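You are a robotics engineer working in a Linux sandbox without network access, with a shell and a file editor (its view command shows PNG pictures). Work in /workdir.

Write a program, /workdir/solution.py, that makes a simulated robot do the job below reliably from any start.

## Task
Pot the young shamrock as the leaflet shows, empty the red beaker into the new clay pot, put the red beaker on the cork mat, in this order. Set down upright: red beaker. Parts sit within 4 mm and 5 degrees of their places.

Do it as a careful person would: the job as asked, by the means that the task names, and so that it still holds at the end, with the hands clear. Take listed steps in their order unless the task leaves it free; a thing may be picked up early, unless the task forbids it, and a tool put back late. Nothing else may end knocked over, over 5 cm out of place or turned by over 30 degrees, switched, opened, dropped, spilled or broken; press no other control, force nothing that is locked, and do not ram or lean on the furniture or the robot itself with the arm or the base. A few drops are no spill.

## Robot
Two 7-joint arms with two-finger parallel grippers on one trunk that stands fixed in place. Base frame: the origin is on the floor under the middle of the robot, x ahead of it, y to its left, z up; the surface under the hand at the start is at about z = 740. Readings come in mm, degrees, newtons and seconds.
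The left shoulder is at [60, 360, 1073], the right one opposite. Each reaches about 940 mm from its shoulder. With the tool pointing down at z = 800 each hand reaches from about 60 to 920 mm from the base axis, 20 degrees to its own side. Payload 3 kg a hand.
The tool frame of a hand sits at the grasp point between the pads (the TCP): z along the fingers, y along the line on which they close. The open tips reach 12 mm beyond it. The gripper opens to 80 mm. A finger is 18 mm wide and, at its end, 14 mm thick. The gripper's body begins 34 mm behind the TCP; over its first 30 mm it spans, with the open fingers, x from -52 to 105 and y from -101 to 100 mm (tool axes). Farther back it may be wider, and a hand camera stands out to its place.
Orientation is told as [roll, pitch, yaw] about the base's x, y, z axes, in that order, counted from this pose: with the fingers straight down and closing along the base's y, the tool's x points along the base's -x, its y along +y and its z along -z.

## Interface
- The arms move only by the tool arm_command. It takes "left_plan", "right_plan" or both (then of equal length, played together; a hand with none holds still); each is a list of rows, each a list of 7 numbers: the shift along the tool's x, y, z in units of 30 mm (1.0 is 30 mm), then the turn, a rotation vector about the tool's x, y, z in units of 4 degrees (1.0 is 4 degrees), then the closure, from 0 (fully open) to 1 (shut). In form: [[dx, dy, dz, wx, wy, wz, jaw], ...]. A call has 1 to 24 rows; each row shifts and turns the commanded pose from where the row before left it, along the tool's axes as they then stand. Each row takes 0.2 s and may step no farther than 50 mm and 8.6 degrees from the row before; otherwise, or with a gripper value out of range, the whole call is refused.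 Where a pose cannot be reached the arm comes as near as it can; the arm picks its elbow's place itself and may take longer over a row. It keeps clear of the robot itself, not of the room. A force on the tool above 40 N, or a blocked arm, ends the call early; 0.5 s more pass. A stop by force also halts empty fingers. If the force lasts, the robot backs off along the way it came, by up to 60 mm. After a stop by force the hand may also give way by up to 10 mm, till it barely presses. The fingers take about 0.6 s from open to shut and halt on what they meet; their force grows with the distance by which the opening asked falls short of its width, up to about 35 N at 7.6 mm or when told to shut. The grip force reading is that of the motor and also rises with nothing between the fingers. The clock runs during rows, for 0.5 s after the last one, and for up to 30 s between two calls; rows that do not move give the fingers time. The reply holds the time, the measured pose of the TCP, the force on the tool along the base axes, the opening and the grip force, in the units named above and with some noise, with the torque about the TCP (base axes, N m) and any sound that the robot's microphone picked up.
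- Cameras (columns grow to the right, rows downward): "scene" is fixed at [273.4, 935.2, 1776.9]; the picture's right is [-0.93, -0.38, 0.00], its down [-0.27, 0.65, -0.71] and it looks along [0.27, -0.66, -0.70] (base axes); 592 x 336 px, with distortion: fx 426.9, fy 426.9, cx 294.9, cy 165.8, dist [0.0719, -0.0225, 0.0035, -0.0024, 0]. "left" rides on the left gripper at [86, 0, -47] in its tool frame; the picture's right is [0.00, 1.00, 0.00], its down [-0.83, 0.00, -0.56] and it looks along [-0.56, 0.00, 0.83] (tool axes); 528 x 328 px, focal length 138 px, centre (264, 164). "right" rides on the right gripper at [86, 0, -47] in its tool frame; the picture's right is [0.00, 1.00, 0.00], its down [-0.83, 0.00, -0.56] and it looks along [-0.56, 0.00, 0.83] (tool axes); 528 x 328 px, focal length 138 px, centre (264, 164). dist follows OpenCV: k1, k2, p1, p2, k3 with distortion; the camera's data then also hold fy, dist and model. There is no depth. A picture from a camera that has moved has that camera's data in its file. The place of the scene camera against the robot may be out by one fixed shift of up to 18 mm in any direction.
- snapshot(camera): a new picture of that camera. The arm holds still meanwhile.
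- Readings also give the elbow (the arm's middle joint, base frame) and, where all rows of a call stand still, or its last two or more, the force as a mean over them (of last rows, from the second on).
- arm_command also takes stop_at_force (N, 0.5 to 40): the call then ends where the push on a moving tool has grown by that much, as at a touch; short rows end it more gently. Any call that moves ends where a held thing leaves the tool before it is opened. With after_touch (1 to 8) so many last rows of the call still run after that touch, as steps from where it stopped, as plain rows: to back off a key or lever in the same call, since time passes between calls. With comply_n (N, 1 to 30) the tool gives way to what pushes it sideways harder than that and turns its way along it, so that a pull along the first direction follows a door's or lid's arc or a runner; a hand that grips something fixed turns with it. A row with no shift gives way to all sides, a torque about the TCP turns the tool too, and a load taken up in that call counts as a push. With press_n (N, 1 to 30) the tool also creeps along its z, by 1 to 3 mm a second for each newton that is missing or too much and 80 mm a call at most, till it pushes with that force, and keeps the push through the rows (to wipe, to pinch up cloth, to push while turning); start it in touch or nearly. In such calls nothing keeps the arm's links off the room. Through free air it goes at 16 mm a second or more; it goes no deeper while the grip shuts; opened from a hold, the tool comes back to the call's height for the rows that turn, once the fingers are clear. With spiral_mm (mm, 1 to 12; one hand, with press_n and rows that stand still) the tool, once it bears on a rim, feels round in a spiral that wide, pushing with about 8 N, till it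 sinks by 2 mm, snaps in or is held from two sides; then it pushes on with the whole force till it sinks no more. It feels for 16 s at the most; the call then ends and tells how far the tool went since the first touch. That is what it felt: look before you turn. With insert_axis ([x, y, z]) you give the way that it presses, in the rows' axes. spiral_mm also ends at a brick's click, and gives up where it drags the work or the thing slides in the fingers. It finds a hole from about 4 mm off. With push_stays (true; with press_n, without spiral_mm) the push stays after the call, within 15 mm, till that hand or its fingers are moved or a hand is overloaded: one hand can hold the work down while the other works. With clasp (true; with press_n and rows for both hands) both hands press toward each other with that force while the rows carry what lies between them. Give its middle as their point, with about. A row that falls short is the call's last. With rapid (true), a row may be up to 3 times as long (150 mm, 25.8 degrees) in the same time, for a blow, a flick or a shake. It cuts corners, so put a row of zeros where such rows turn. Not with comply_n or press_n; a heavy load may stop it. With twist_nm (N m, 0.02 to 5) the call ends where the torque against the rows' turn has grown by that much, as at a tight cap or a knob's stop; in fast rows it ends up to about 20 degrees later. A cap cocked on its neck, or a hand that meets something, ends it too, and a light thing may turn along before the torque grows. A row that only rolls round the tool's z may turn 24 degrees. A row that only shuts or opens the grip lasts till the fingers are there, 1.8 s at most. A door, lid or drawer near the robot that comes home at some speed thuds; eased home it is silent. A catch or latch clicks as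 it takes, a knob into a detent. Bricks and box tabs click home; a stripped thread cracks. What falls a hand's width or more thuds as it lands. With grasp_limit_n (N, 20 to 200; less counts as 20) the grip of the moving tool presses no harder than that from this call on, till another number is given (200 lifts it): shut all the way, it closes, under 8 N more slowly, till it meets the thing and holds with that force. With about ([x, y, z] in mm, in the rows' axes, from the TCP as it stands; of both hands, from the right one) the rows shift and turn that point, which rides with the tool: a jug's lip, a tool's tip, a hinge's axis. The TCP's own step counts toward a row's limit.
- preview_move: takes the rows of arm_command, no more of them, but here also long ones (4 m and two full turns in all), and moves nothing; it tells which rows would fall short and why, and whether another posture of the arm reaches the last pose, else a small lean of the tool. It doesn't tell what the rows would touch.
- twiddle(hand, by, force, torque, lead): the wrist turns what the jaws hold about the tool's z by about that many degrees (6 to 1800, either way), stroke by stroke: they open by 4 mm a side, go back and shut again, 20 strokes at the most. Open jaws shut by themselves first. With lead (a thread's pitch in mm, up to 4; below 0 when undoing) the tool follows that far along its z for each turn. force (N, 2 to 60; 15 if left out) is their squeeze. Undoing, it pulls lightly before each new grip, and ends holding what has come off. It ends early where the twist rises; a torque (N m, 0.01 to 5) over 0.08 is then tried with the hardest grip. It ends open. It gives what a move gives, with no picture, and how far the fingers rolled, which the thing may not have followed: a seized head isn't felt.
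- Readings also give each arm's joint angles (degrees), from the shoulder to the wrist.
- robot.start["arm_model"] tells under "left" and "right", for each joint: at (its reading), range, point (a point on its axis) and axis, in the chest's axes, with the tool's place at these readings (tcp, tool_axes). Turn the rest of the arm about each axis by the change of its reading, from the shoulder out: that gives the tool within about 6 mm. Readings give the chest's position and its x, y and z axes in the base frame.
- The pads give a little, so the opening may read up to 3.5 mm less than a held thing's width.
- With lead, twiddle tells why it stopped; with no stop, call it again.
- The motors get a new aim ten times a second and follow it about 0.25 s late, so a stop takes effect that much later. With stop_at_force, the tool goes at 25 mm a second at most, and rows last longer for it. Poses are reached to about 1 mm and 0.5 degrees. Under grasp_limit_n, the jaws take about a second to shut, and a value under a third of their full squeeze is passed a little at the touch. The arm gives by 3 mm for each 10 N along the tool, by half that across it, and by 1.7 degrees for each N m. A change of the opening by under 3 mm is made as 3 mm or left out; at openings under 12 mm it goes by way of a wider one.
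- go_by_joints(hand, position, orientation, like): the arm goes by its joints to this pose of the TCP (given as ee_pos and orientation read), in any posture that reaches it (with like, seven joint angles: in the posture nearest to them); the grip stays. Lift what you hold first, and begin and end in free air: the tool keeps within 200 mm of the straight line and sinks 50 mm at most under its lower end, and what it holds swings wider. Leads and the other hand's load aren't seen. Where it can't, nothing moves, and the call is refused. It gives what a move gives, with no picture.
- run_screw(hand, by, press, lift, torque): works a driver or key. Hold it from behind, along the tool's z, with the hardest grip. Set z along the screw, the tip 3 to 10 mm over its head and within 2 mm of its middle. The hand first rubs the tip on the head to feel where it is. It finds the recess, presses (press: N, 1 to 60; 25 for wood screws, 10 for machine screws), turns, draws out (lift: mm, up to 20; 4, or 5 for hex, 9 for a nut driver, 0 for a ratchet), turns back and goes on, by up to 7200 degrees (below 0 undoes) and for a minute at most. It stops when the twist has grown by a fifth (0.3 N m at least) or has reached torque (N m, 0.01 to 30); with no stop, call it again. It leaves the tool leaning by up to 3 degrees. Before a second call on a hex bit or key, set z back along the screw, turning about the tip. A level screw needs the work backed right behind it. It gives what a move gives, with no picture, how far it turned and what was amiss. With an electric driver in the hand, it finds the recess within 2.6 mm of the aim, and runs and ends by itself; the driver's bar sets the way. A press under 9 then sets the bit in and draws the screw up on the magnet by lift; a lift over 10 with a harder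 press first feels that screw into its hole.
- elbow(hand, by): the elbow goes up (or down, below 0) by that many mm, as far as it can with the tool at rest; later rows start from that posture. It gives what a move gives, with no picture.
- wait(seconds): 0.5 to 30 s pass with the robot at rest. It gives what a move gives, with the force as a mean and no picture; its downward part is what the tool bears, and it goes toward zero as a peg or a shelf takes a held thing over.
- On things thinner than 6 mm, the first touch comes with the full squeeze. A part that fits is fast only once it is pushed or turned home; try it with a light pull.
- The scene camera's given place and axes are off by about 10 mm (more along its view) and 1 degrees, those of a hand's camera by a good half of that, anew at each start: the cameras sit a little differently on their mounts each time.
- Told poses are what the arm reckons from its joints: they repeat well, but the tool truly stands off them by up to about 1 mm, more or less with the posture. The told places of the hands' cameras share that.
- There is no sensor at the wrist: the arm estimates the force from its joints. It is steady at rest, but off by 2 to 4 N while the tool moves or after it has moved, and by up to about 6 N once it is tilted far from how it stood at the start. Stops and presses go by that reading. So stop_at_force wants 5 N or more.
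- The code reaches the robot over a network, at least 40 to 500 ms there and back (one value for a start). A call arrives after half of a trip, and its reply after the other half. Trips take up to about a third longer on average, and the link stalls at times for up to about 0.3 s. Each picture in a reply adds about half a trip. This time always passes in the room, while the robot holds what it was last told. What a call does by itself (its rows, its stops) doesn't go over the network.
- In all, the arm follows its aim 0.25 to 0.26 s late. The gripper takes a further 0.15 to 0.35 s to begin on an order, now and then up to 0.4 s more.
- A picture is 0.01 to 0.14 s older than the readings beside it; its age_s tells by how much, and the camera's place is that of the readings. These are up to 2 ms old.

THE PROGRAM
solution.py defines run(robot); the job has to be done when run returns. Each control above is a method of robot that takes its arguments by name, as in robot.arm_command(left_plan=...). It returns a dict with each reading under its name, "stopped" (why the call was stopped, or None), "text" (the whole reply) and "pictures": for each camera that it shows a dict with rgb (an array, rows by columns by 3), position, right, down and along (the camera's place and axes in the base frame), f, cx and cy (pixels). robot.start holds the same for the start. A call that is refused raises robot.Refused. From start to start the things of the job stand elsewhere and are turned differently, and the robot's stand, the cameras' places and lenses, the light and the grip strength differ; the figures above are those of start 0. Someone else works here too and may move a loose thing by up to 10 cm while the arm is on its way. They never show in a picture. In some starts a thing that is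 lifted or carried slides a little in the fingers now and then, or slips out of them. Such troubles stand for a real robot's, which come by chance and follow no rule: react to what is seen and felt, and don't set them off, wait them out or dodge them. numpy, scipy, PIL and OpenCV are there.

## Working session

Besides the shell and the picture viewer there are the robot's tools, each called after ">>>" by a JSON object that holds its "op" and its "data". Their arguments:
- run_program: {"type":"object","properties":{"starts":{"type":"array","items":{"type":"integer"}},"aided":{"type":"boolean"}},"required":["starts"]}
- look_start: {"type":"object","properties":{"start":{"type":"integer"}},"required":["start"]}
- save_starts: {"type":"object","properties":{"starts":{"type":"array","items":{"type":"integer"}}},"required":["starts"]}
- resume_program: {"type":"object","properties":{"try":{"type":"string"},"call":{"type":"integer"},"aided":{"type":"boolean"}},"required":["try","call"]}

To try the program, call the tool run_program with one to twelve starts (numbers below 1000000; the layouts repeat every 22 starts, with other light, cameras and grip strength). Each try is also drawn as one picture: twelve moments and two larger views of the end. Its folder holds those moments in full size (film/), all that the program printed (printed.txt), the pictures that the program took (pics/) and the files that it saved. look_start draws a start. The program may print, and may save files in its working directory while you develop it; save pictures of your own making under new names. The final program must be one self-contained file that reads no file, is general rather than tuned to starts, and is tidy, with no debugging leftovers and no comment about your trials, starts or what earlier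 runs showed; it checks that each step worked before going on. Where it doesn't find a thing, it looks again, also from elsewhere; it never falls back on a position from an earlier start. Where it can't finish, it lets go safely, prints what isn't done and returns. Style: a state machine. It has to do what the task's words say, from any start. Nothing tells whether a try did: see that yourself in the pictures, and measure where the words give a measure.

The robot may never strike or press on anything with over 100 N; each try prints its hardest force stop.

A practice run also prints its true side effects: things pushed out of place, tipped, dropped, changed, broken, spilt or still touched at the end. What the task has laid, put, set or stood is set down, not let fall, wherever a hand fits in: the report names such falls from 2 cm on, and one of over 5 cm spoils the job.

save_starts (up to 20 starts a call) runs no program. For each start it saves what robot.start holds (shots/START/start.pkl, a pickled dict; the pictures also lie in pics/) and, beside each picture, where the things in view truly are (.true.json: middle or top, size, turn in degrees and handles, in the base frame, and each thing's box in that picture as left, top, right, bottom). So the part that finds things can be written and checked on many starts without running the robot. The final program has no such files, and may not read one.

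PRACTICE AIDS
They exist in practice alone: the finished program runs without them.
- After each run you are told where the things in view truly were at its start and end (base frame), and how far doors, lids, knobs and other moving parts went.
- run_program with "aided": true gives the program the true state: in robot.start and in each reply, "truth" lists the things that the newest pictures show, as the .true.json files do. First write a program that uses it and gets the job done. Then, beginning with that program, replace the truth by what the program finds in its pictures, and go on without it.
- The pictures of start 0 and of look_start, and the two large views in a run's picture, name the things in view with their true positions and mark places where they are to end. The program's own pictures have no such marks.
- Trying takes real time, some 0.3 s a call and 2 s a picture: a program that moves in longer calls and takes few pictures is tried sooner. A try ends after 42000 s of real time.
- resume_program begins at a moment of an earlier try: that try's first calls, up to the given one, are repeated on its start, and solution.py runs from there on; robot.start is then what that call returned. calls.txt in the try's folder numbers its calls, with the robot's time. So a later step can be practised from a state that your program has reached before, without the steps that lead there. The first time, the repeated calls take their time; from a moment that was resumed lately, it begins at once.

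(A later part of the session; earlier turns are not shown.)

```bash
cd /workdir && cat src/20_arm.py src/40_planner.py
```

```text
# -------------------------------------------------------------------------------------------------------- arms

# Balls that fill the forearm: their offsets from the wrist, sideways and toward the elbow, and their radii.
FOREARM = ((-8, 0, 55), (35, 0, 56), (72, 0, 57), (85, 60, 46), (80, 120, 44), (50, 180, 55), (0, 220, 62), (0, 300, 65))


class Chain:
    """The kinematics of one arm, for many postures at once."""

    def __init__(self, model, chest, chest_axes):
        axes, origin = np.array(chest_axes, float).T, np.array(chest, float)
        self.at = np.radians(model["at"])
        self.low, self.high = np.radians(model["range"]).T
        self.points = np.array(model["point"]) @ axes.T + origin
        self.axes = unit(np.array(model["axis"]) @ axes.T)
        self.tool = frame(axes @ model["tcp"] + origin, axes @ np.array(model["tool_axes"]).T)
        self.cross = np.array([np.cross(np.eye(3), axis) for axis in self.axes])
        self.shoulder = self.points[0]

    def forward(self, joints):
        """The tool's poses, and a point on each joint's axis with its direction."""
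        count = len(joints)
        turned, moved = np.tile(np.eye(3), (count, 1, 1)), np.zeros((count, 3))
        points, axes = np.empty((count, 7, 3)), np.empty((count, 7, 3))
        for j, cross in enumerate(self.cross):
            points[:, j], axes[:, j] = turned @ self.points[j] + moved, turned @ self.axes[j]
            angle = (joints[:, j] - self.at[j])[:, None, None]
            turned = turned @ (np.eye(3) + np.sin(angle) * cross + (1 - np.cos(angle)) * (cross @ cross))
            moved = points[:, j] - turned @ self.points[j]
        poses = np.tile(np.eye(4), (count, 1, 1))
        poses[:, :3, :3], poses[:, :3, 3] = turned, moved
        return poses @ self.tool, points, axes

    def converge(self, joints, goals, rounds):
        """Postures near the given ones that reach the goals with the elbow up, and whether they do."""
        joints = joints.copy()
        for left in range(rounds, -1, -1):
            poses, points, axes = self.forward(joints)
            twist = Rotation.from_matrix(goals[..., :3, :3] @ np.swapaxes(poses[:, :3, :3], 1, 2)).as_rotvec()
            error = np.hstack([(place_of(goals) - place_of(poses)) / 300, twist])
            size = np.linalg.norm(error, axis=1)
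            if not left:
                return joints, size < 0.004
            error *= np.minimum(1.0, 0.4 / np.maximum(size, 1e-9))[:, None]
            effect = np.concatenate([np.cross(axes, place_of(poses)[:, None] - points) / 300, axes], axis=2)
            drift = np.zeros_like(joints)
            drift[:, 2] = -0.2 * joints[:, 2] * (left > 2)
            error -= np.einsum("nj,njk->nk", drift, effect)
            normal = np.swapaxes(effect, 1, 2) @ effect + 1e-3 * np.eye(6)
            joints += drift + (effect @ np.linalg.solve(normal, error[..., None]))[..., 0]
            joints[:, :6] = np.clip(joints[:, :6], self.low[:6], self.high[:6])

    def strain(self, joints, caution):
        """How awkward postures are; infinite next to a joint's stop, a stretched elbow or a straight wrist."""
        room = np.degrees(np.minimum(joints - self.low, self.high - joints))
        room[:, 3] = np.minimum(room[:, 3], np.degrees(joints[:, 3]) - 32)
        room[:, 5] = np.minimum(room[:, 5], np.degrees(joints[:, 5]) - 8)
        return np.where(room.min(axis=1) > 7 * caution, ((14 / np.maximum(room, 1.0)) ** 2).sum(axis=1), np.inf)

    def solve(self, goals, caution=1.0):
        """The easiest posture for each goal, and its strain."""
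        wrists = np.radians([0.0, 100.0, -100.0])
        goals = np.repeat(goals, len(wrists), axis=0)
        reach = place_of(backed(goals, 200)) - self.shoulder
        seeds = np.tile(np.radians([0.0, 20.0, 0.0, 95.0, 0.0, 85.0, 0.0]), (len(goals), 1))
        seeds[:, 0] = np.arctan2(reach[:, 1], reach[:, 0]) * self.axes[0, 2]
        seeds[:, 4] = np.resize(wrists, len(goals))
        poses, _, axes = self.forward(seeds)
        roll = np.swapaxes(poses[:, :3, :3], 1, 2) @ goals[:, :3, :3]
        sense = np.sum(axes[:, 6] * poses[:, :3, 2], axis=1)
        seeds[:, 6] = sense * np.arctan2(roll[:, 1, 0] - roll[:, 0, 1], roll[:, 0, 0] + roll[:, 1, 1])
        joints, reached = self.converge(seeds, goals, 24)
        joints[:, 6] = (joints[:, 6] - self.low[6]) % (2 * np.pi) + self.low[6]
        strain = np.where(reached, self.strain(joints, caution), np.inf).reshape(-1, len(wrists))
        best = strain.argmin(axis=1)
        each = np.arange(len(best))
        return joints.reshape(-1, len(wrists), 7)[each, best], strain[each, best]

    def clearance(self, joints, world):
        """The gap that wrist and forearm leave in each posture; the forearm joins the wrist from one side."""
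        poses, points, axes = self.forward(joints)
        elbow, wrist, aside = points[:, 3], points[:, 5], axes[:, 5]
        back = axes[:, 4] * np.sign(np.sum(axes[:, 4] * (elbow - wrist), axis=1, keepdims=True))
        balls = [(place_of(backed(poses, depth)), radius) for depth, radius in ((150, 48), (207, 56), (245, 50))]
        balls += [(wrist + out * aside + up * back, radius) for out, up, radius in FOREARM]
        centres, radii = zip(*balls, (elbow, 65))
        return (world.distance(np.stack(centres, axis=1), 90.0) - radii).min(axis=1)

    def trace(self, joints, poses, caution):
        """The postures on a way through these poses, and the worst strain on it."""
        postures, joints = [], joints[None]
        for pose in poses:
            joints, reached = self.converge(joints, pose, 7)
            if not reached[0]:
                return None, np.inf
            postures.append(joints[0])
        postures = np.array(postures)
        return postures, self.strain(postures, caution).max()


class Arm:
    """One arm with its gripper. Both arms share one dict that holds the newest readings."""

    def __init__(self, robot, side, readings):
        self.robot, self.side, self.readings = robot, side, readings
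        self.chain = Chain(readings["arm_model"][side], readings["chest position"], readings["chest axes"])
        self.outward = np.sign(self.chain.shoulder[1])
        self.closure, self.slipped = 0.0, False

    def read(self, name):
        return self.readings[self.side + "_" + name]

    @property
    def pose(self):
        axes = Rotation.from_euler("xyz", self.read("orientation"), degrees=True).as_matrix() @ POINTING_DOWN
        return frame(self.read("ee_pos"), axes)

    @property
    def joints(self):
        return np.radians(self.read("joint angles"))

    @property
    def opening(self):
        return self.read("opening")

    @property
    def caution(self):
        """The share of its margins that a plan keeps: with a thing already in hand, a tighter way will do."""
        return 0.3 if self.closure == 1 else 1.0

    def command(self, rows, **options):
        self.readings.update(self.robot.arm_command(**{self.side + "_plan": rows}, **options))
        self.slipped |= "left the tool" in str(self.readings["stopped"])

    def follow(self, poses, step=30.0, turn=6.0, linger=1e-3, shake=0.0, **options):
        """Move through the poses, easing in and out. True if the tool got there.

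        A row goes at most a step and a turn, and each leg lingers for at least so many rows. The tool may shake to
        and fro along its x on the way.
        """
        track = [self.pose] + list(poses)
        efforts = [max(*np.divide(apart(a, b), (step, turn)), linger) for a, b in zip(track, track[1:])]
        marks = np.concatenate([[0.0], np.cumsum(efforts)])
        calls = int(np.ceil(marks[-1] / 22))
        count = int(np.ceil(marks[-1] / calls + 1.6))
        pace = np.minimum(1.0, np.minimum(np.arange(1, count + 1), np.arange(count, 0, -1)) / 2.5)
        for call in range(calls):
            rows, last = [], self.pose
            for row, mark in enumerate((call + np.cumsum(pace) / pace.sum()) * marks[-1] / calls, 1):
                leg = min(np.searchsorted(marks, mark), len(efforts)) - 1
                pose = blend(track[leg], track[leg + 1], (mark - marks[leg]) / efforts[leg])
                pose = pose @ frame((shake * (-1) ** row * (row < count), 0.0, 0.0))
                shift = last[:3, :3].T @ (place_of(pose) - place_of(last))
                rows.append([*(shift / 30).tolist(), *(turn_between(last, pose) / 4).tolist(), self.closure])
                last = pose
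            self.command(rows, **options)
            distance, angle = apart(self.pose, last)
            if self.readings["stopped"] or distance > 5 or angle > 3:
                return False
        return True

    def swing(self, pose, joints):
        """Go by the joints to a pose, in the posture nearest to the given one. True if the tool got there."""
        angles = Rotation.from_matrix(pose[:3, :3] @ POINTING_DOWN).as_euler("xyz", degrees=True)
        try:
            self.readings.update(self.robot.go_by_joints(hand=self.side, position=place_of(pose).tolist(),
                                                         orientation=angles.tolist(),
                                                         like=np.degrees(joints).tolist()))
        except self.robot.Refused:
            return False
        distance, angle = apart(self.pose, pose)
        return distance < 8 and angle < 4

    def set_jaws(self, opening, **options):
        self.closure = float(np.clip(1 - opening / 80, 0.0, 1.0))
        self.command([[0.0] * 6 + [self.closure]], **options)
        self.slipped = False


# ------------------------------------------------------------------------------------------------------- grips

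# A way to take a thing: the tool's pose in the thing's frame, and how much it is disliked.
Grip = namedtuple("Grip", "tool cost")

# How a thing is handled: its grips, the jaws' opening before the grip, on the thing and by stages after it, the
# squeeze, how far above its seat it may be let go where the hand fits no deeper, and its play in the tool's axes.
Handling = namedtuple("Handling", "grips gap widths release squeeze drop play")


def wall_grips(point, azimuth, lean, depth, sways=(0,)):
    """One finger on each side of a wall that faces an azimuth; the fingers lean inward and may sway along it."""
    return [Grip(backed(frame(point, leaning(azimuth + 180, lean) @ turning(UP * side) @ turning((0, sway, 0))),
                        abs(sway) / 7 - depth), abs(sway) / 20) for side in (90, -90) for sway in sways]


def disc_grips(height):
    return [Grip(backed(frame(UP * (height - 4), leaning(0, lean, camera_up)), 10), lean / 6)
            for lean in (0, 7, 14, 22, 30) for camera_up in (False, True)]


def tuft_grip(azimuth, radius, aside, height, skew, lean, cost):
    """A pinch on one tuft of leaves: the root ball is too soft to be gripped."""
    place = radius * heading(azimuth) + aside * heading(azimuth + 90) + UP * height
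    return Grip(frame(place, leaning(azimuth + 180 + skew, lean)), cost)


HANDLING = {
    "stand": Handling([grip for azimuth in (0, 90, 180)
                       for grip in wall_grips(RECESS + 77.7 * heading(azimuth) + UP * 21, azimuth, 0, 0, (0, 20, -20))],
                      50, (17, 24), (44,), 200, 0, (6, 1, 4, 3, 6, 2)),
    "saucer": Handling(wall_grips((68.7, 0, 26.4), 0, 27, 2), 22, (2.5, 9), (18,), 200, 20, (6, 0.7, 4, 5, 8, 2)),
    "pot": Handling(wall_grips((67.5, 0, 86), 0, 7, 5), 34, (4.5, 12), (24,), 200, 0, (6, 0.7, 4, 4, 8, 2)),
    "drainage disc": Handling(disc_grips(12), 78, (51, 58), (57, 62), 20, 46, (2, 0.3, 1, 0.1, 0.3, 0)),
    "coir disc": Handling(disc_grips(13), 78, (51, 58), (57, 62), 20, 46, (2, 0.3, 1, 0.1, 0.3, 0)),
    "shamrock": Handling([tuft_grip(17, 13, -1.5, 104, -11, 22, 0), tuft_grip(17, 13, -1.5, 104, -11, 29, 0.3),
                          tuft_grip(165, 12, 2, 110, -4, 23, 2), tuft_grip(165, 12, 2, 110, -4, 29, 2.3),
                          tuft_grip(235, 13.5, 0, 105, -13, 13, 6), tuft_grip(306, 14, -6, 107, -13, 15, 10),
                          tuft_grip(306, 14, -6, 107, -13, 24, 12), tuft_grip(91, 8, 0, 109, -18, 15, 16)],
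                         80, (28, 41), (44, 80), 20, 0, (2, 2, 0.5, 2, 2, 0)),
    "label": Handling([Grip(frame(UP * height, leaning(90, lean)), cost)
                       for lean, height, cost in ((20, 38, 0), (28, 38, 1), (35, 38, 2), (13, 42, 1.5), (7, 47, 3))],
                      72, (52, 58), (68,), 200, 0, (3, 0.5, 3, 0.5, 6, 1)),
    "beaker": Handling([Grip(backed(frame(UP * 58, leaning(0, 86, True)), 2), 0)],
                       80, (49, 58), (80, 62, 80), 200, 0, (6, 0.5, 2, 1, 8, 1)),
}
ROUND = ("saucer", "pot", "drainage disc", "coir disc", "beaker")

# The pour: at each tilt of the beaker, how far its lip is from the pot's axis and above the pot's foot, and what
# share of its sweep along the rim is still to come. The first tilts lead in, and the soil flows at the others.
POUR = np.array([(0, 104, 250, 1), (30, 94, 226, 1), (60, 76, 168, 1), (80, 64, 122, 1), (100, 62, 93, 1),
                 (111, 62, 95, 1), (118, 62, 98, 0.46), (124, 62, 103, 0), (130, 62, 111, 0), (143, 62, 125, 0)])
TILTS, LEAD_IN = (0, 30, 60, 80, *np.arange(100, 143, 2.5)), 4
LIP = np.array([29.0, 0.0, 140.0])

# The ways to pour: where the lip ends, seen from the shamrock, on which side the hand is, and how wide the sweep is.
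# Under a narrow sweep the soil heaps up to the rim, and the last crumbs glance off leaves that reach far out.
POURS = list(product(range(0, 360, 15), (90, -90, 60, -60), (60, 40, 15)))
POUR_COSTS = np.array([(np.interp(end, range(0, 360, 10), FOLIAGE) - min(FOLIAGE)) / 3 + (60 - sweep) / 4
                       for end, _, sweep in POURS])


def spins(pose):
    return np.array([pose @ upright(yaw=yaw) for yaw in range(0, 360, 15)])


def placings(name, pose):
    """The goals of setting a thing down. A goal is a sequence of the thing's poses."""
    return (spins(pose) if name in ROUND + ("shamrock",) else pose[None])[:, None]


def pourings(world):
    """The goals of pouring. The beaker is skewed so that the hand stays off the leaves."""
    stages = np.column_stack([np.interp(TILTS, POUR[:, 0], column) for column in POUR.T])
    swings = {(side, sweep): np.array([
        upright(yaw=np.sign(side) * sweep * share) @ upright(-radius, 0, height, -13 * np.sign(side))
        @ frame(axes=turning((0, tilt, 0))) @ upright(*-LIP, side) for tilt, radius, height, share in stages])
        for side, sweep in {pour[1:] for pour in POURS}}
    return np.array([upright(*place_of(world["pot"]), yaw_of(world["shamrock"]) + end + 180) @ swings[side, sweep]
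                     for end, side, sweep in POURS])


# ---------------------------------------------------------------------------------------------------- planning

STANDOFF = 45.0

Transfer = namedtuple("Transfer", "cost arm name start grip joints goals")
Delivery = namedtuple("Delivery", "path goal")


def densified(poses, step=25.0, turn=10.0):
    dense = [poses[0]]
    for first, second in zip(poses, poses[1:]):
        count = int(max(np.divide(apart(first, second), (step, turn)))) + 1
        dense += [blend(first, second, share / count) for share in range(1, count + 1)]
    return np.array(dense)


def aloft(tool):
    """A tool pose, raised until the hand passes over everything on the table."""
    return shifted(tool, UP * max(0.0, TABLE + 350 - 100 * tool[2, 2] ** 2 - tool[2, 3]))


def assess(arm, tools, riders, world, margin):
    """The cost of each sequence of tool poses, infinite if it is out of reach or too tight, and its first posture."""
    count, length = tools.shape[:2]
    gaps = world.clearance(tools.reshape(-1, 4, 4), riders).reshape(count, length).min(axis=1)
    costs, joints = np.full(count, np.inf), np.zeros((count, 7))
    free = (gaps >= margin * arm.caution) & (np.linalg.norm(place_of(tools) - arm.chain.shoulder, axis=-1).max(axis=1) < 1000)
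    if free.any():
        postures, strain = arm.chain.solve(tools[free].reshape(-1, 4, 4), arm.caution)
        strain[arm.chain.clearance(postures, world) < 6 * arm.caution] = np.inf
        costs[free] = strain.reshape(-1, length).max(axis=1) + 20 / (gaps[free] + 5)
        joints[free] = postures[::length]
    return costs, joints


def passable(arm, joints, tools, world):
    """The last posture on a way through tool poses; None if the arm cannot follow it or would touch something."""
    postures, strain = arm.chain.trace(joints, densified(tools), arm.caution)
    free = np.isfinite(strain) and arm.chain.clearance(postures, world).min() > 5 * arm.caution - 1
    return postures[-1] if free else None


def assess_picks(arm, name, starts, grip, world):
    tools = starts @ grip
    before = backed(tools, STANDOFF)
    keys = np.stack([tools, before, shifted(before, UP * 60), np.array([aloft(tool) for tool in before])], axis=1)
    return assess(arm, keys, gripper_points(HANDLING[name].gap), world.without(name), 2.0)


def assess_goals(arm, name, goals, grip, world):
    """The cost and first posture of each goal, and the goals raised to where the hand fits."""
    handling, world = HANDLING[name], world.without(name)
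    riders = gripper_points(handling.release[-1])
    if goals.shape[1] > 1:
        riders = np.vstack([gripper_points(handling.widths[1]), apply(inverse(grip), SHAPES[name].skin)])
        costs, joints = assess(arm, goals[:, ::3] @ grip, riders, world, 2.0)
        return costs + POUR_COSTS, joints, goals
    goals, tight = goals.copy(), np.ones(len(goals), bool)
    for _ in range(handling.drop // 2):
        tight[tight] = world.clearance(goals[tight, 0] @ grip, riders, 3.0) < 1.5
        if not tight.any():
            break
        goals[tight, 0, 2, 3] += 2
    tools = goals[:, 0] @ grip
    return (*assess(arm, np.stack([tools, backed(tools, STANDOFF)], axis=1), riders, world, 1.5), goals)


def carry_path(name, start, end, turn, grip, world):
    """Poses of a thing from start to end, turning it about the vertical and passing low over what is in the way."""
    count = int(max(np.linalg.norm(place_of(end - start)[:2]) / 25, abs(turn) / 10)) + 2
    track = np.array([frame(place_of(start) + share * place_of(end - start) * (1, 1, 0),
                            turning(UP * turn * (share - 1)) @ end[:3, :3]) for share in np.linspace(0, 1, count)])
    riders = np.vstack([SHAPES[name].skin, apply(grip, gripper_points(HANDLING[name].widths[1]))])
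    track[:, 2, 3] = min(start[2, 3], end[2, 3])
    track[[0, -1], 2, 3] = start[2, 3], end[2, 3]
    tight = np.ones(count, bool)
    while tight.any():
        tight[tight] = world.clearance(track[tight], riders) < 22
        track[tight, 2, 3] += 8
    heights = maximum_filter1d(track[:, 2, 3], 5)
    track[:, 2, 3] = np.minimum(np.maximum.accumulate(heights), np.maximum.accumulate(heights[::-1])[::-1])
    return track


def deliver(arm, joints, name, start, goal, grip, world):
    """The way on which an arm takes a held thing from its pose to just above a goal; None if there is none."""
    world = world.without(name)
    turn = wrapped(yaw_of(goal[0]) - yaw_of(start))
    for turn in [turn, turn - 360 * np.sign(turn)][:1 + (abs(turn) > 90)]:
        path = carry_path(name, start, goal[0], turn, grip, world)
        if passable(arm, joints, np.concatenate([[start], path, goal]) @ grip, world) is not None:
            return Delivery(path, goal)
    return None


def posture_change(first, second):
    return np.abs(first - second) @ (0.3, 0.3, 1.0, 0.3, 1.5, 0.5, 0.5)


def plan_delivery(arm, name, start, goals, world):
    """The best way to one of the goals for the thing that an arm holds."""
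    grip = inverse(start) @ arm.pose
    costs, joints, goals = assess_goals(arm, name, goals, grip, world)
    costs += posture_change(joints, arm.joints) + np.linalg.norm(place_of(goals[:, 0] - start), axis=1) / 100
    ways = (deliver(arm, arm.joints, name, start, goals[k], grip, world)
            for k in np.argsort(costs)[:12] if np.isfinite(costs[k]))
    return next(filter(None, ways), None)


def plan_transfer(arms, name, goals, world):
    """The best arm and grip to take a thing to one of the goals; None if there is none."""
    starts = spins(world[name]) if name in ROUND else world[name][None]
    options = []
    for arm, grip in product(arms, HANDLING[name].grips):
        pick_costs, picks = assess_picks(arm, name, starts, grip.tool, world)
        if np.isfinite(pick_costs).any():
            goal_costs, places, raised_goals = assess_goals(arm, name, goals, grip.tool, world)
            costs = grip.cost + pick_costs[:, None] + goal_costs + posture_change(picks[:, None], places)
            options += [(Transfer(costs[i, j], arm, name, starts[i], grip.tool, picks[i], goals), raised_goals[j])
                        for i, j in zip(*np.nonzero(np.isfinite(costs)))]
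    for transfer, goal in sorted(options, key=lambda option: option[0].cost)[:25]:
        arm, tool = transfer.arm, transfer.start @ transfer.grip
        before = backed(tool, STANDOFF)
        if (passable(arm, transfer.joints, [tool, before, aloft(before)], world.without(name)) is not None
                and deliver(arm, transfer.joints, name, transfer.start, goal, transfer.grip, world)):
            return transfer
    return None


def free_spots(name, world, ground):
    """Places on the known ground where a thing can be put aside, and the room round it there."""
    spots = raised(grid_of(TABLE_REGION, 20.0), TABLE).reshape(-1, 3)
    spots = spots[[cv2.pointPolygonTest(ground, tuple(spot[:2]), True) > 0.7 * SHAPES[name].radius for spot in spots]]
    room = np.min([world.without(name).distance(spots + UP * z, 180.0, table=False) for z in (3, 80)], axis=0)
    room -= SHAPES[name].radius
    return spots[room > 14], room[room > 14]


def spread_spots(arms, name, world, ground, central):
    """A few free spots, well apart: the roomy and near ones first, and if asked those that both arms reach."""
    spots, room = free_spots(name, world, ground)
    reaches = [np.linalg.norm((spots - arm.chain.shoulder)[:, :2], axis=1) for arm in arms]
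    reach = np.max(reaches, axis=0) if central else np.min(reaches, axis=0) + 30
    costs = np.maximum(reach, 730) / 30 + 100 / room + np.linalg.norm(spots - place_of(world[name]), axis=1) / 300
    for _ in range(8):
        if np.isfinite(costs).any():
            spot = spots[costs.argmin()]
            costs[np.linalg.norm(spots - spot, axis=1) < 55] = np.inf
            yield spot


def pickable(arms, name, world):
    starts = spins(world[name]) if name in ROUND else world[name][None]
    return any(np.isfinite(assess_picks(arm, name, starts, grip.tool, world)[0]).any()
               for arm, grip in product(arms, HANDLING[name].grips))


def plan_detour(arms, name, goals, world, ground, other, limit):
    """Put the thing itself, or another one that is in its way, aside, so that the transfer costs less than a limit."""
    if not pickable(arms, other, world):
        return None
    for spot in spread_spots(arms, other, world, ground, other == name):
        options = []
        for yaw in range(0, 360, 60) if other == name == "shamrock" else [0]:
            aside = upright(*spot, yaw)
            second = plan_transfer(arms, name, goals, world.moved(other, aside))
            if second and second.cost < limit:
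                any_turn = other in ROUND or other != name
                options.append((second.cost, placings(other, aside) if any_turn else aside[None, None]))
        for _, asides in sorted(options, key=lambda option: option[0]):
            first = plan_transfer(arms, other, asides, world)
            if first:
                return first
    return None


def plan_step(arms, name, goals, world, ground, loose):
    """The next transfer toward taking a thing to a goal; it may put a loose thing, or this one, aside first."""
    direct = plan_transfer(arms, name, goals, world)
    if direct and direct.cost < 15:
        return direct
    limit = direct.cost - 6 if direct else np.inf
    for other in loose:
        freed = other != name and plan_transfer(arms, name, goals, world.without(other))
        detour = freed and freed.cost < limit and plan_detour(arms, name, goals, world, ground, other, limit)
        if detour:
            return detour
    return (name in loose and plan_detour(arms, name, goals, world, ground, name, limit)) or direct


def assembled(world, stand):
    return World({**world, "stand": stand, **{name: stand @ seat for name, seat in SEATS.items()}})


def workable(arms, world, stand):
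    """Whether the label can be put in, and the soil poured, with the stand in this pose."""
    done = assembled(world, stand).without("beaker")
    if min(np.linalg.norm((place_of(done["pot"]) - arm.chain.shoulder)[:2]) for arm in arms) > 840:
        return False
    label = plan_transfer(arms, "label", done["label"][None, None], done.moved("label", world["label"]))
    return label and label.cost < 15 and any(np.isfinite(assess_goals(
        arm, "beaker", pourings(done), HANDLING["beaker"].grips[0].tool, done)[0]).any() for arm in arms)


def plan_stand(arms, world, ground):
    """The smallest move of the stand that makes it workable; None if there is none."""
    moves = [(distance / 42 + abs(turn) / 26 + 3 * (distance > 42 or abs(turn) > 26), distance * heading(azimuth), turn)
             for distance in (0, 21, 42, 70, 100, 140) for azimuth in range(0, 360 if distance else 1, 30)
             for turn in (0, 13, -13, 26, -26, 50, -50, 90, -90, 135, -135, 180)]
    skin = SHAPES["stand"].skin
    for _, shift, turn in sorted(moves, key=lambda move: move[0]):
        stand = shifted(world["stand"], shift) @ upright(yaw=turn)
        if (min(cv2.pointPolygonTest(ground, tuple(p[:2]), True) for p in apply(stand, skin[::7])) > -15
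                and world.without("stand").clearance(stand[None], skin, table=False)[0] > 10
                and workable(arms, world, stand)):
            transfer = plan_transfer(arms, "stand", stand[None, None], world)
            if transfer:
                return transfer
    return None


def plan_view(arm, eye, target, world):
    """The easiest tool pose that has the camera at the eye with the target well in view, and its posture."""
    axes = [leaning(azimuth, lean) for azimuth in range(0, 360, 20) for lean in (-28, -14, 0, 14)]
    tools = np.array([frame(eye - a @ LENS, a) for a in axes if (a @ GAZE) @ unit(target - eye) > 0.925])
    costs, joints = assess(arm, tools[:, None], gripper_points(80), world, 12.0)
    best = np.argmin(costs + posture_change(joints, arm.joints))
    return (tools[best], joints[best]) if np.isfinite(costs[best]) else None


def plan_peek(arm, name, start, target, side, world):
    """The way to a pose from which the camera of a loaded hand sees the target past one side of the load."""
    grip = inverse(start) @ arm.pose
    goals = []
    for axes in (spins(start) @ grip)[:, :3, :3]:
        eye = target - 380 * unit(axes @ (GAZE + (0, 0.9 * side, 0)) - 0.3 * UP)
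        goals.append([frame(eye - axes @ LENS, axes) @ inverse(grip)])
    return plan_delivery(arm, name, start, np.array(goals), world)
```

```bash
cd /workdir && cat debug_tail.py show.py ed.py lg.py; cat /tmp/b2.py /tmp/v1.py /tmp/e3.py; ls runs | tail -30
```

```text
import pickle as _pk, traceback as _tb, time as _time
_NAMES={'wooden pot stand':'stand','yellow name label':'label','glazed saucer':'saucer','new clay pot':'pot','drainage disc':'drainage disc','coir disc':'coir disc','young shamrock':'shamrock','red beaker':'beaker','cork mat':'mat','little label block':'block','leaflet':'leaflet'}
class _Spy:
    def __init__(s,r):
        s.r=r; s.start=r.start; s.Refused=r.Refused; s.T={}; s.U={}; s.t=0; s.job=None; s.f=open('log.txt','w'); s.n=0; s.views=0; s.take(r.start,'start',{})
    def log(s,*a): print('%5.1f #%d'%(s.t,s.n),*a,file=s.f,flush=True)
    def take(s,rep,what,kw):
        s.t=rep.get('time_s',s.t); j=s.job
        if rep.get('stopped'): s.log('   STOP',what,str(rep['stopped'])[:90])
        txt=rep.get('text','')
        for line in txt.split('\n'):
            if any(w in line.lower() for w in ('sound','heard','short','spiral','felt')): s.log('   TEXT',line[:5],line[line.find('can:')+4:][:110] if 'can:' in line else line[:160],np.round(rep.get(j.arm.side+'_joint angles',0)) if j and j.arm else '')
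        for t in rep.get('truth') or []:
            k=_NAMES.get(t['name'])
            if 'tuft' in t['name']: s.U[t['name'][:3]]=t
            if not k or 'centre' not in t: continue
            o=s.T.get(k); s.T[k]=t
            if o and j and not (j.name==k and j.arm and j.arm.closure==1):
                d=np.subtract(t['centre'],o['centre'])
                if np.linalg.norm(d[:2])>2.5: s.log('   MOVED',k,o['centre'],d,'yaw',t['yaw']-o['yaw'],'tilt',t['tilt'],what,'tcp',np.round(place_of(j.arm.pose)-o['centre']) if j.arm else '', '->',np.round(np.subtract(rep.get(j.arm.side+'_ee_pos',(0,0,0)),o['centre'])) if j.arm else '')
    def __getattr__(s,n):
        f=getattr(s.r,n)
        def g(**k):
            s.n+=1
            try: rep=f(**k)
            except s.Refused as e: s.log('   REFUSED',n,str(e)[:150]); raise
            s.take(rep,n,k); return rep
        return g
    def err(s,k,P):
        t=s.T.get(k)
        if not t or P is None: return '?'
        h={'shamrock':23,'leaflet':0}.get(k,SHAPES[k].height/2); d=apply(P,UP[None]*h)[0]-t['centre']
        per={'stand':360,'mat':90,'label':360,'shamrock':360}.get(k)
        return 'e(%.1f,%.1f,%.1f'%tuple(d)+(' y%.0f'%((yaw_of(P)-t['yaw']+per/2)%per-per/2) if per else '')+(' t%.0f/%d'%(tilt_of(P),t['tilt']) if t['tilt'] or tilt_of(P)>.5 else '')+')'
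    def miss(s,k):
        if k not in s.T or 'stand' not in s.T: return ''
        b=s.T['mat' if k=='beaker' else 'stand']; t=s.T[k]; P=upright(*b['centre'][:2],740,b['yaw'])@SEATS.get(k,np.eye(4))
        return 'TRUEMISS (%.1f,%.1f) z%d tilt%d'%(*((t['centre']-place_of(P))@P[:3,:3])[:2],t['foot_top_z'][0],t['tilt'])
def run(robot):
    S=_Spy(robot); job=S.job=Job(S); G=globals(); last={}
    def wrapf(n):
        f=G[n]
        def g(*a,**k):
            r=f(*a,**k); last[n]=r; return r
        G[n]=g
    for n in ('fit','fit_foliage','search','measure','fit_holes'): wrapf(n)
    def F(k,w='measure'):
        r=last.get('fit',{}).get(k) if w=='fit' else last.get(w); return 's%.2f/%d %s'%(r.support,r.count,S.err(k,r.pose)) if r else ''
    def wrap(n,after):
        f=getattr(job,n)
        def g(*a,**k):
            t0=_time.process_time(); r=f(*a,**k); m=after(r,*a)
            if m is not None: S.log(n,m,'(%.0fs cpu)'%(_time.process_time()-t0) if n=='choose' else '')
            return r
        g.__name__=n; setattr(job,n,g)
    def looked(v,arm):
        S.views+=1
        if SAVE: _pk.dump(dict(rgb=v.rgb.astype(np.uint8),told=v.told,f=v.focal,c=v.centre,tool=v.tool,opening=v.opening,joints=arm.joints,load=dict(v.load),mount=v.camera.mount,white=v.camera.white,side=arm.side,world=dict(job.world),truth=dict(S.T)),open('v%03d.pkl'%S.views,'wb'))
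    wrap('look',looked)
    nm=lambda r:getattr(r,'__name__',r)
    wrap('survey',lambda r:' '.join(k[:4]+S.err(k,p) for k,p in job.world.items() if k!='leaflet')+' mounts %s'%[np.round(place_of(c.mount),1).tolist() for c in job.cameras.values()])
    wrap('choose',lambda r:r and '== %s: %s %s grip%d cost%.0f %s'%(job.todo[0],job.name,job.arm.side,[np.allclose(g.tool,job.transfer.grip) for g in HANDLING[job.name].grips].index(True),job.transfer.cost,'' if job.asides is None else 'ASIDE %s'%np.round(place_of(job.asides[0,0]))))
    for n in ('approach','carry','divert','pour','recover'): wrap(n,lambda r:'-> '+nm(r) if nm(r) in('recover','divert','choose') else None)
    def slid():
        t=S.T.get(job.name); n=inverse(job.transfer.grip); h={'shamrock':23}.get(job.name,SHAPES[job.name].height/2)
        return np.round(apply(inverse(job.arm.pose),np.array([t['centre']]))[0]-apply(n,UP[None]*h)[0],1) if t else ''
    wrap('grasp',lambda r:'open %.1f -> %s intool %s'%(job.arm.opening,nm(r),slid()))
    wrap('set_down',lambda r:'-> %s goal z%.0f %s'%(nm(r),job.delivery.goal[0,2,3],S.miss(job.name)))
    wrap('judge',lambda r:job.name and '%s %s todo %d %s'%(job.name,S.miss(job.name),len(job.todo),job.flaws or ''))
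    wrap('confirm',lambda r,k,v:'v%d %s %s %s'%(S.views,k,r,F(k))) 
    wrap('weigh_up',lambda r,v:'v%d %s o%.1f prior%s %s'%(S.views,r,v.opening,S.err(job.name,v.load[job.name]),F(job.name)))
    wrap('examine',lambda r,k,*a:'v%d %s %s '%(S.views,k,r)+('%.2f %s'%(last['fit_foliage'].support,S.err(k,last['fit_foliage'].pose)) if k=='shamrock' and 'fit_foliage' in last else F(k)))
    wrap('find',lambda r,k,*a:None if r and job.ground is None else 'v%d %s %s %.2f %s'%(S.views,k,r,last['search'][1],F(k,'fit_holes' if k[0]=='d' else 'fit')))
    wrap('seek',lambda r,k:'v%d %s %s %s'%(S.views,k,bool(r),S.err(k,job.world.get(k))))
    wrap('watch',lambda r,v:'v%d doubted %s'%(S.views,job.doubted) if job.doubted else None)
    wrap('travel',lambda r,*a:None if r else 'FAILED')
    pour=job.pour
    def poured():
        G_=pourings(job.world); k_=np.abs(G_-job.delivery.goal)[:,:,:2].sum(axis=(1,2,3)).argmin(); R=apply(job.delivery.goal[-1],ring(29,140)); az=bearing(R[R[:,2].argmin()]-place_of(job.world['pot'])); S.log('POUR',POURS[k_],'az %.0f plant-rel %.0f'%(az,(az-S.T['shamrock']['yaw'])%360),S.err('pot',job.world['pot']),S.err('beaker',job.arm.pose@job.held),S.miss('shamrock')); return pour()
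    job.pour=poured
    rel=job.release
    def release():
        k=job.name
        if not job.holding() or not job.delivery: return rel()
        cen=lambda:np.array(S.T[k]['centre'],float)
        g=place_of(job.delivery.goal[0])+UP*{'shamrock':23}.get(k,SHAPES[k].height/2); a=cen(); t=S.T[k]['tilt']; o=job.arm.opening; P=job.arm.pose; rel(); b=cen()
        y=unit(P[:3,1]*(1,1,0)); ax=np.column_stack([np.cross(UP,y),y,UP])
        S.log('REL',k[:4],'g%d'%[np.allclose(x.tool,job.transfer.grip) for x in HANDLING[k].grips].index(True),'o%.1f t%d'%(o,t),*np.round((a-g)@ax,1),'>',*np.round((b-g)@ax,1))
    job.release=release
    HOOK(job,S)
    try: job.run()
    except Exception: S.log(_tb.format_exc()); print(_tb.format_exc()[-300:])
    if not job.todo and AFTER:
        pot=place_of(job.world['pot'])
        for d in ((0,0,290),(-110,-90,250),(-110,90,250)): job.look_from(pot+d,pot+UP*40)
        job.park(job.arm)
    S.log('END todo',job.todo,job.flaws,' '.join(k[:4]+' '+S.miss(k)[9:] for k in list(SEATS)+['beaker']))
SAVE=AFTER=True
def HOOK(job,S): pass
# show.py run  v1:name[,name] v2:... -> tmp/a.png
import sys,glob,pickle; sys.path.insert(0,'/workdir')
for m in sorted(glob.glob('/workdir/src/*.py')): exec(open(m).read())
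from tools import up,save,sheet
def vload(run,i):
    d=pickle.load(open(sorted(glob.glob('/workdir/runs/%s*/v%03d.pkl'%(run,int(i))),key=len)[0],'rb')); c=Camera(); c.mount=d['mount']; c.white=d['white']
    T=d['told']; v=View(dict(rgb=d['rgb'],position=T[:3,3],right=T[:3,0],down=T[:3,1],along=T[:3,2],f=d['f'],cx=d['c'][0]+.5,cy=d['c'][1]+.5),c,d['tool'],d['opening'],World(d['load']))
    v.world=World(d['world']); v.world.update(v.load); v.truth=d['truth']; v.side=d['side']; return v
def overlay(v,W,names,k=2,crop=None):
    im=up(np.clip((v.rgb/255)**.75*255,0,255).astype(np.uint8),k).copy(); allu=[]
    for n in names:
        X,u,N=v.outline(n,W[n],W if n not in v.load else v.load); s,ok=v.edges(n,u,N,1.5); allu.append(v.project(apply(W[n],SHAPES[n].skin)))
        for p,o,t in zip(u,ok,s): cv2.circle(im,tuple(np.rint((p+.5)*k-.5).astype(int).tolist()),0 if k<3 else 1,(0,255,0) if o and abs(t)<.9 else (255,0,255),-1)
    if crop and allu:
        c=np.clip(np.median(allu[0],axis=0),crop,(528-crop,328-crop)).astype(int); im=im[(c[1]-crop)*k:(c[1]+crop)*k,(c[0]-crop)*k:(c[0]+crop)*k]
    return np.ascontiguousarray(im[::-1,::-1])
ALIAS={k[:4]:k for k in SHAPES}
if __name__=='__main__':
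    ims=[]; k=1; crop=None; cols=3
    for a in sys.argv[1:]:
        if a.startswith('k='): k=int(a[2:])
        elif a.startswith('crop='): crop=int(a[5:])
        elif a.startswith('cols='): cols=int(a[5:])
        elif '_' in a: run=a
        else:
            i,_,n=a.partition(':'); v=vload(run,i); ims.append(overlay(v,v.world,[ALIAS[x] for x in n.split(',') if x],k,crop))
    save('/workdir/tmp/a.png',sheet(ims,min(cols,len(ims))))
def sub(f,*pairs):
    p='/workdir/'+f; s=open(p).read()
    for a,b in zip(pairs[::2],pairs[1::2]):
        assert s.count(a)==1,(s.count(a),a[:80]); s=s.replace(a,b)
    open(p,'w').write(s)
def method(f,name,new):
    import re
    p='/workdir/'+f; s=open(p).read()
    m=list(re.finditer(r'^( *)def %s\(.*?(?=^\1(?:def |@|# |class |[A-Z_]+ = )|^\S|\Z)'%name,s,re.S|re.M)); assert len(m)==1,(name,len(m))
    old=m[0].group(0); tail=old[len(old.rstrip('\n')):]
    open(p,'w').write(s[:m[0].start()]+(new.strip('\n')+tail if new else '')+s[m[0].end():])
# lg.py runprefix [width]: one short block a run; repeated kinds of lines are counted
import sys,re,glob
W=int(sys.argv[2]) if len(sys.argv)>2 else 120
for d in sorted(glob.glob('/workdir/runs/%s*'%sys.argv[1]),key=lambda d:(d.split('_start')[0],int(d.split('start')[-1]))):
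    seen={}; out=[]; steps=[]; end=''
    for l in open(d+'/log.txt'):
        l=re.sub(r'^ *[0-9.]+ ','',l.rstrip()); l=re.sub(r' +',' ',l).replace('TRUEMISS ','').replace(' tilt0','').replace(' disc','').replace('-0.0','0').replace('.0,',',').replace('.0)',')').replace('.0]',']')
        if re.search(r'confirm .* True|weigh_up v\d+ True|examine .* True|changed by as much|set_down -> check|grasp open .* carry|survey|judge|REL |seek v\d+ (stand|mat) True|find v\d+ \S+ True|approach -> recover',l): continue
        m=re.match(r'#\d+ choose == (\w+): (\w+) (\w)\w+ grip(\d+) cost(\d+) (ASIDE)?',l)
        if m: steps.append('%s%s%s%s'%(m[2][:3],m[3].upper(),m[4],'*' if m[6] else '')); continue
        if ' END ' in l: end=re.sub(r' z\d+','',l.split('END todo')[1]).replace(' [] []',''); continue
        if ' POUR ' in l: steps.append('pour@'+l.split('plant-rel ')[1].split()[0]); continue
        l=re.sub(r'STOP arm_command stopped in row \d+ \(\w+ hand\): (the held thing left).*',r'\1',l); l=re.sub(r'\[[^]]*\] (\[[^]]*\]) yaw \S+',r'\1',l) if 'MOVED' in l else l
        k=re.sub(r'[-\d.]+|\[.*|e\(.*','',l)
        if k in seen: seen[k][1]+=1
        else: seen[k]=[l.replace('arm_command ','')[:W],1]; out.append(seen[k])
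    print('###',d.split('/')[-1],' '.join(steps))
    for l,n in out: print(l+(' x%d'%n if n>1 else ''))
    print('END',end[:200])
# bundle over all saved views of a run with true places; saves mounts to tmp/mounts.pkl
exec(open('/workdir/show.py').read().split("if __name__")[0])
import os,collections
STATIC=('saucer','pot','stand','beaker','mat','coir disc')
def truepose(v,n):
    t=v.truth.get(n)
    if not t or t['tilt']>0 or n not in v.world or n in v.load: return None
    P=v.world[n]; T=upright(*t['centre'][:2],P[2,3],yaw_of(P))
    return T if np.linalg.norm(place_of(T-P))<6 and abs(t['foot_top_z'][0]-P[2,3])<2 else None
def bundle(run,focal=True):
    V=[vload(run,f[-7:-4]) for f in sorted(glob.glob('/workdir/runs/%s/v*.pkl'%run))]
    for v in V[:10]: v.world=V[11].world; v.truth=V[11].truth
    M0={v.side:v.camera.mount for v in V[10:]}; Wh={v.side:v.camera.white for v in V[10:]}
    keys={}; obs=[]
    def idx(k,n,s):
        if k not in keys: keys[k]=(sum(len(x[1]) for x in keys.values()),np.array(s,float))
        return keys[k][0]
    for s in ('left','right'): idx(s,7,(5,5,9,.8,.8,.8,.02 if focal else 1e-5))
    for i,v in enumerate(V):
        if v.side not in M0: continue
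        v.camera.white=Wh[v.side]; v.told0=v.told.copy(); v.f0=v.focal
        for n in STATIC:
            T=truepose(v,n)
            if T is not None and np.linalg.norm(place_of(T)-v.eye)<520 and unit(place_of(T)-v.eye)@v.told[:3,2]>.6:
                obs.append((v,n,T,idx(('v',i),6,(.5,.5,.5,.06,.06,.06)),idx((n,*place_of(T).round()),3,(.3,.3,.5*(n in('stand','mat'))+1e-4)),i))
    sig=np.concatenate([x[1] for x in keys.values()]); x=np.zeros(len(sig))
    for s in M0: k=keys[s][0]; x[k:k+3]=place_of(M0[s]); x[k+3:k+6]=turn_between(np.eye(4),M0[s])
    x0=x.copy(); out=[]
    for reach in (3,2,1.5):
        H=np.diag(1/sig**2); g=-x/sig**2; out=[]
        for v,n,T,iv,it,i in obs:
            ic=keys[v.side][0]; I=np.r_[ic:ic+7,iv:iv+6,it:it+3]
            def setup(p):
                v.camera.mount=frame(p[:3],turning(p[3:6])); v.focal=v.f0*(1+p[6]); v.told=shifted(v.told0@frame(axes=turning(p[10:13])),p[7:10])
                return shifted(T,(p[13],p[14],0))@upright(yaw=p[15])
            P=setup(x[I]); X,u,N=v.outline(n,P,v.world.without(*v.load))
            if len(X)<20: continue
            zoom=np.maximum(1,v.focal/np.linalg.norm(apply(P,X)-v.eye,axis=1)); s,ok=v.edges(n,u,N,reach*np.median(zoom)); X,tg,Nz=X[ok],(u+s[:,None]*N)[ok],(N/zoom[:,None])[ok]
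            if len(X)<15: continue
            def res(p): P=setup(p); return np.sum((v.project(apply(P,X))-tg)*Nz,axis=1)
            r=res(x[I]); J=np.column_stack([(res(x[I]+1e-3*e)-r)/1e-3 for e in np.eye(16)]); w=1/(1+(r/(reach*.4))**2)*min(1,40/len(r))/.4**2
            H[np.ix_(I,I)]+=J.T*w@J; g[I]-=J.T*w@r; setup(x[I])
            out.append((n,i,X,r*zoom[ok]*np.linalg.norm(apply(P,X)-v.eye,axis=1)/v.focal,np.linalg.norm(apply(P,X)-v.eye,axis=1),r,(v.eye-place_of(P))@P[:3,:3]))
        x+=np.linalg.solve(H,g)
    M={}
    for s in M0:
        k=keys[s][0]; print(run,s[0],'survey',x0[k:k+6].round(1),'diff',(x-x0)[k:k+6].round(2),'f %.4f'%x[k+6]); M[s]=frame(x[k:k+3],turning(x[k+3:k+6]))
    return M,out
if __name__=='__main__':
    np.set_printoptions(suppress=True,linewidth=200)
    for n in sys.argv[2:]:
        r=n if '_' in n else '068_start'+n; pickle.dump(bundle(r,int(sys.argv[1])),open('/workdir/tmp/b2_%s_%s.pkl'%(r,sys.argv[1]),'wb'))
# v1.py run:view:name[,name] ... measured outlines overlaid -> tmp/a.png
exec(open('/workdir/show.py').read().split("if __name__")[0])
import os; ims=[]
for a in sys.argv[1:]:
    n,i,names=a.split(':'); run=n if '_' in n else os.environ.get('R','068')+'_start'+n
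    v=vload(run,i); W=World(v.world); names=[ALIAS[x] for x in names.split(',')]; s=a
    for k in names:
        if k in v.load: r=measure(k,v,v.load,HANDLING[k].play,v.load[k] if k=='shamrock' else v.tool); v.load[k]=r.pose
        else: r=measure(k,v,v.world.without(*v.load))
        W[k]=r.pose; t=v.truth[k]; h={'shamrock':23}.get(k,SHAPES[k].height/2)
        s+=' %s %.2f/%d %s'%(k[:4],r.support,r.count,np.round(apply(r.pose,UP[None]*h)[0]-t['centre'],1))
    print(s,'eye',np.round(v.eye-place_of(W[names[-1]])))
    ims.append(overlay(v,W,names,2)[:500,230:830])
while len(ims)%2: ims.append(ims[0]*0)
cv2.imwrite('/workdir/tmp/a.png',np.vstack([np.hstack(ims[k:k+2]) for k in range(0,len(ims),2)])[...,::-1])
# offline evaluation of single-view fits on saved views
import sys,glob,pickle,collections; sys.path.insert(0,'/workdir')
exec(open('/workdir/show.py').read().split("if __name__")[0])
def truepose(v,n):
    t=v.truth.get(n)
    if not t or t['tilt']>1: return None
    P=v.world[n]; yaw=t['yaw'] if n in('stand','mat','label') else 0
    if n in('stand','mat'): per=180 if n=='stand' else 90; yaw=yaw_of(P)+(yaw-yaw_of(P)+per/2)%per-per/2
    return upright(*t['centre'][:2],P[2,3],yaw)
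def cases(runs,names):
    rng=np.random.default_rng(0)
    for r in runs:
        for f in sorted(glob.glob('/workdir/runs/%s/v*.pkl'%r))[10:]:
            v=vload(r,f[-7:-4])
            for n in names:
                if n not in v.world or n in v.load: continue
                T=truepose(v,n)
                if T is None or np.linalg.norm(place_of(T-v.world[n]))>8 or np.linalg.norm(place_of(T)-v.eye)>330: continue
                if unit(place_of(T)-v.eye)@v.told[:3,2]<.8: continue
                yield r,int(f[-7:-4]),v,n,T,shifted(T,rng.normal(0,1.5,3)*(1,1,0))
def evaluate(runs,names,verbose=0):
    E=collections.defaultdict(list)
    for r,i,v,n,T,P in cases(runs,names):
        res=measure(n,v,v.world.without(*v.load).moved(n,P))
        if res.count<FEW: continue
        e=np.linalg.norm(place_of(res.pose-T)); E[n].append((e,res.support))
        if verbose and (e>verbose and res.support>SURE): print(r,i,n,np.round(place_of(res.pose-T)[:2],1),'%.2f/%d'%(res.support,res.count),'eye',np.round(v.eye-place_of(T)),list(v.load))
    for n,a in E.items():
        a=np.array(a); ok=a[:,1]>SURE; print(n,len(a),'sure',ok.sum(),'rms %.2f'%np.sqrt(np.mean(a[ok,0]**2)),'p90 %.2f max %.2f'%(np.percentile(a[ok,0],90),a[ok,0].max()),'sup %.2f'%a[:,1].mean())
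if __name__=='__main__':
    evaluate([d.split('/')[-1] for d in sorted(glob.glob('/workdir/runs/%s*'%sys.argv[1]))],[ALIAS[x] for x in sys.argv[2].split(',')],float(sys.argv[3]) if len(sys.argv)>3 else 0)
053_start11
054_start11
055_start11
056_start11
057_start11
058_start8
059_start8
060_start8
061_start8
062_start8
063_start8
064_start8
065_start8
066_start8
067_start8
068_start14
068_start15
068_start16
068_start17
068_start18
068_start19
068_start20
068_start21
069_start21
070_start21
071_start21
072_start21
073_start16
074_start19
075_start15
```

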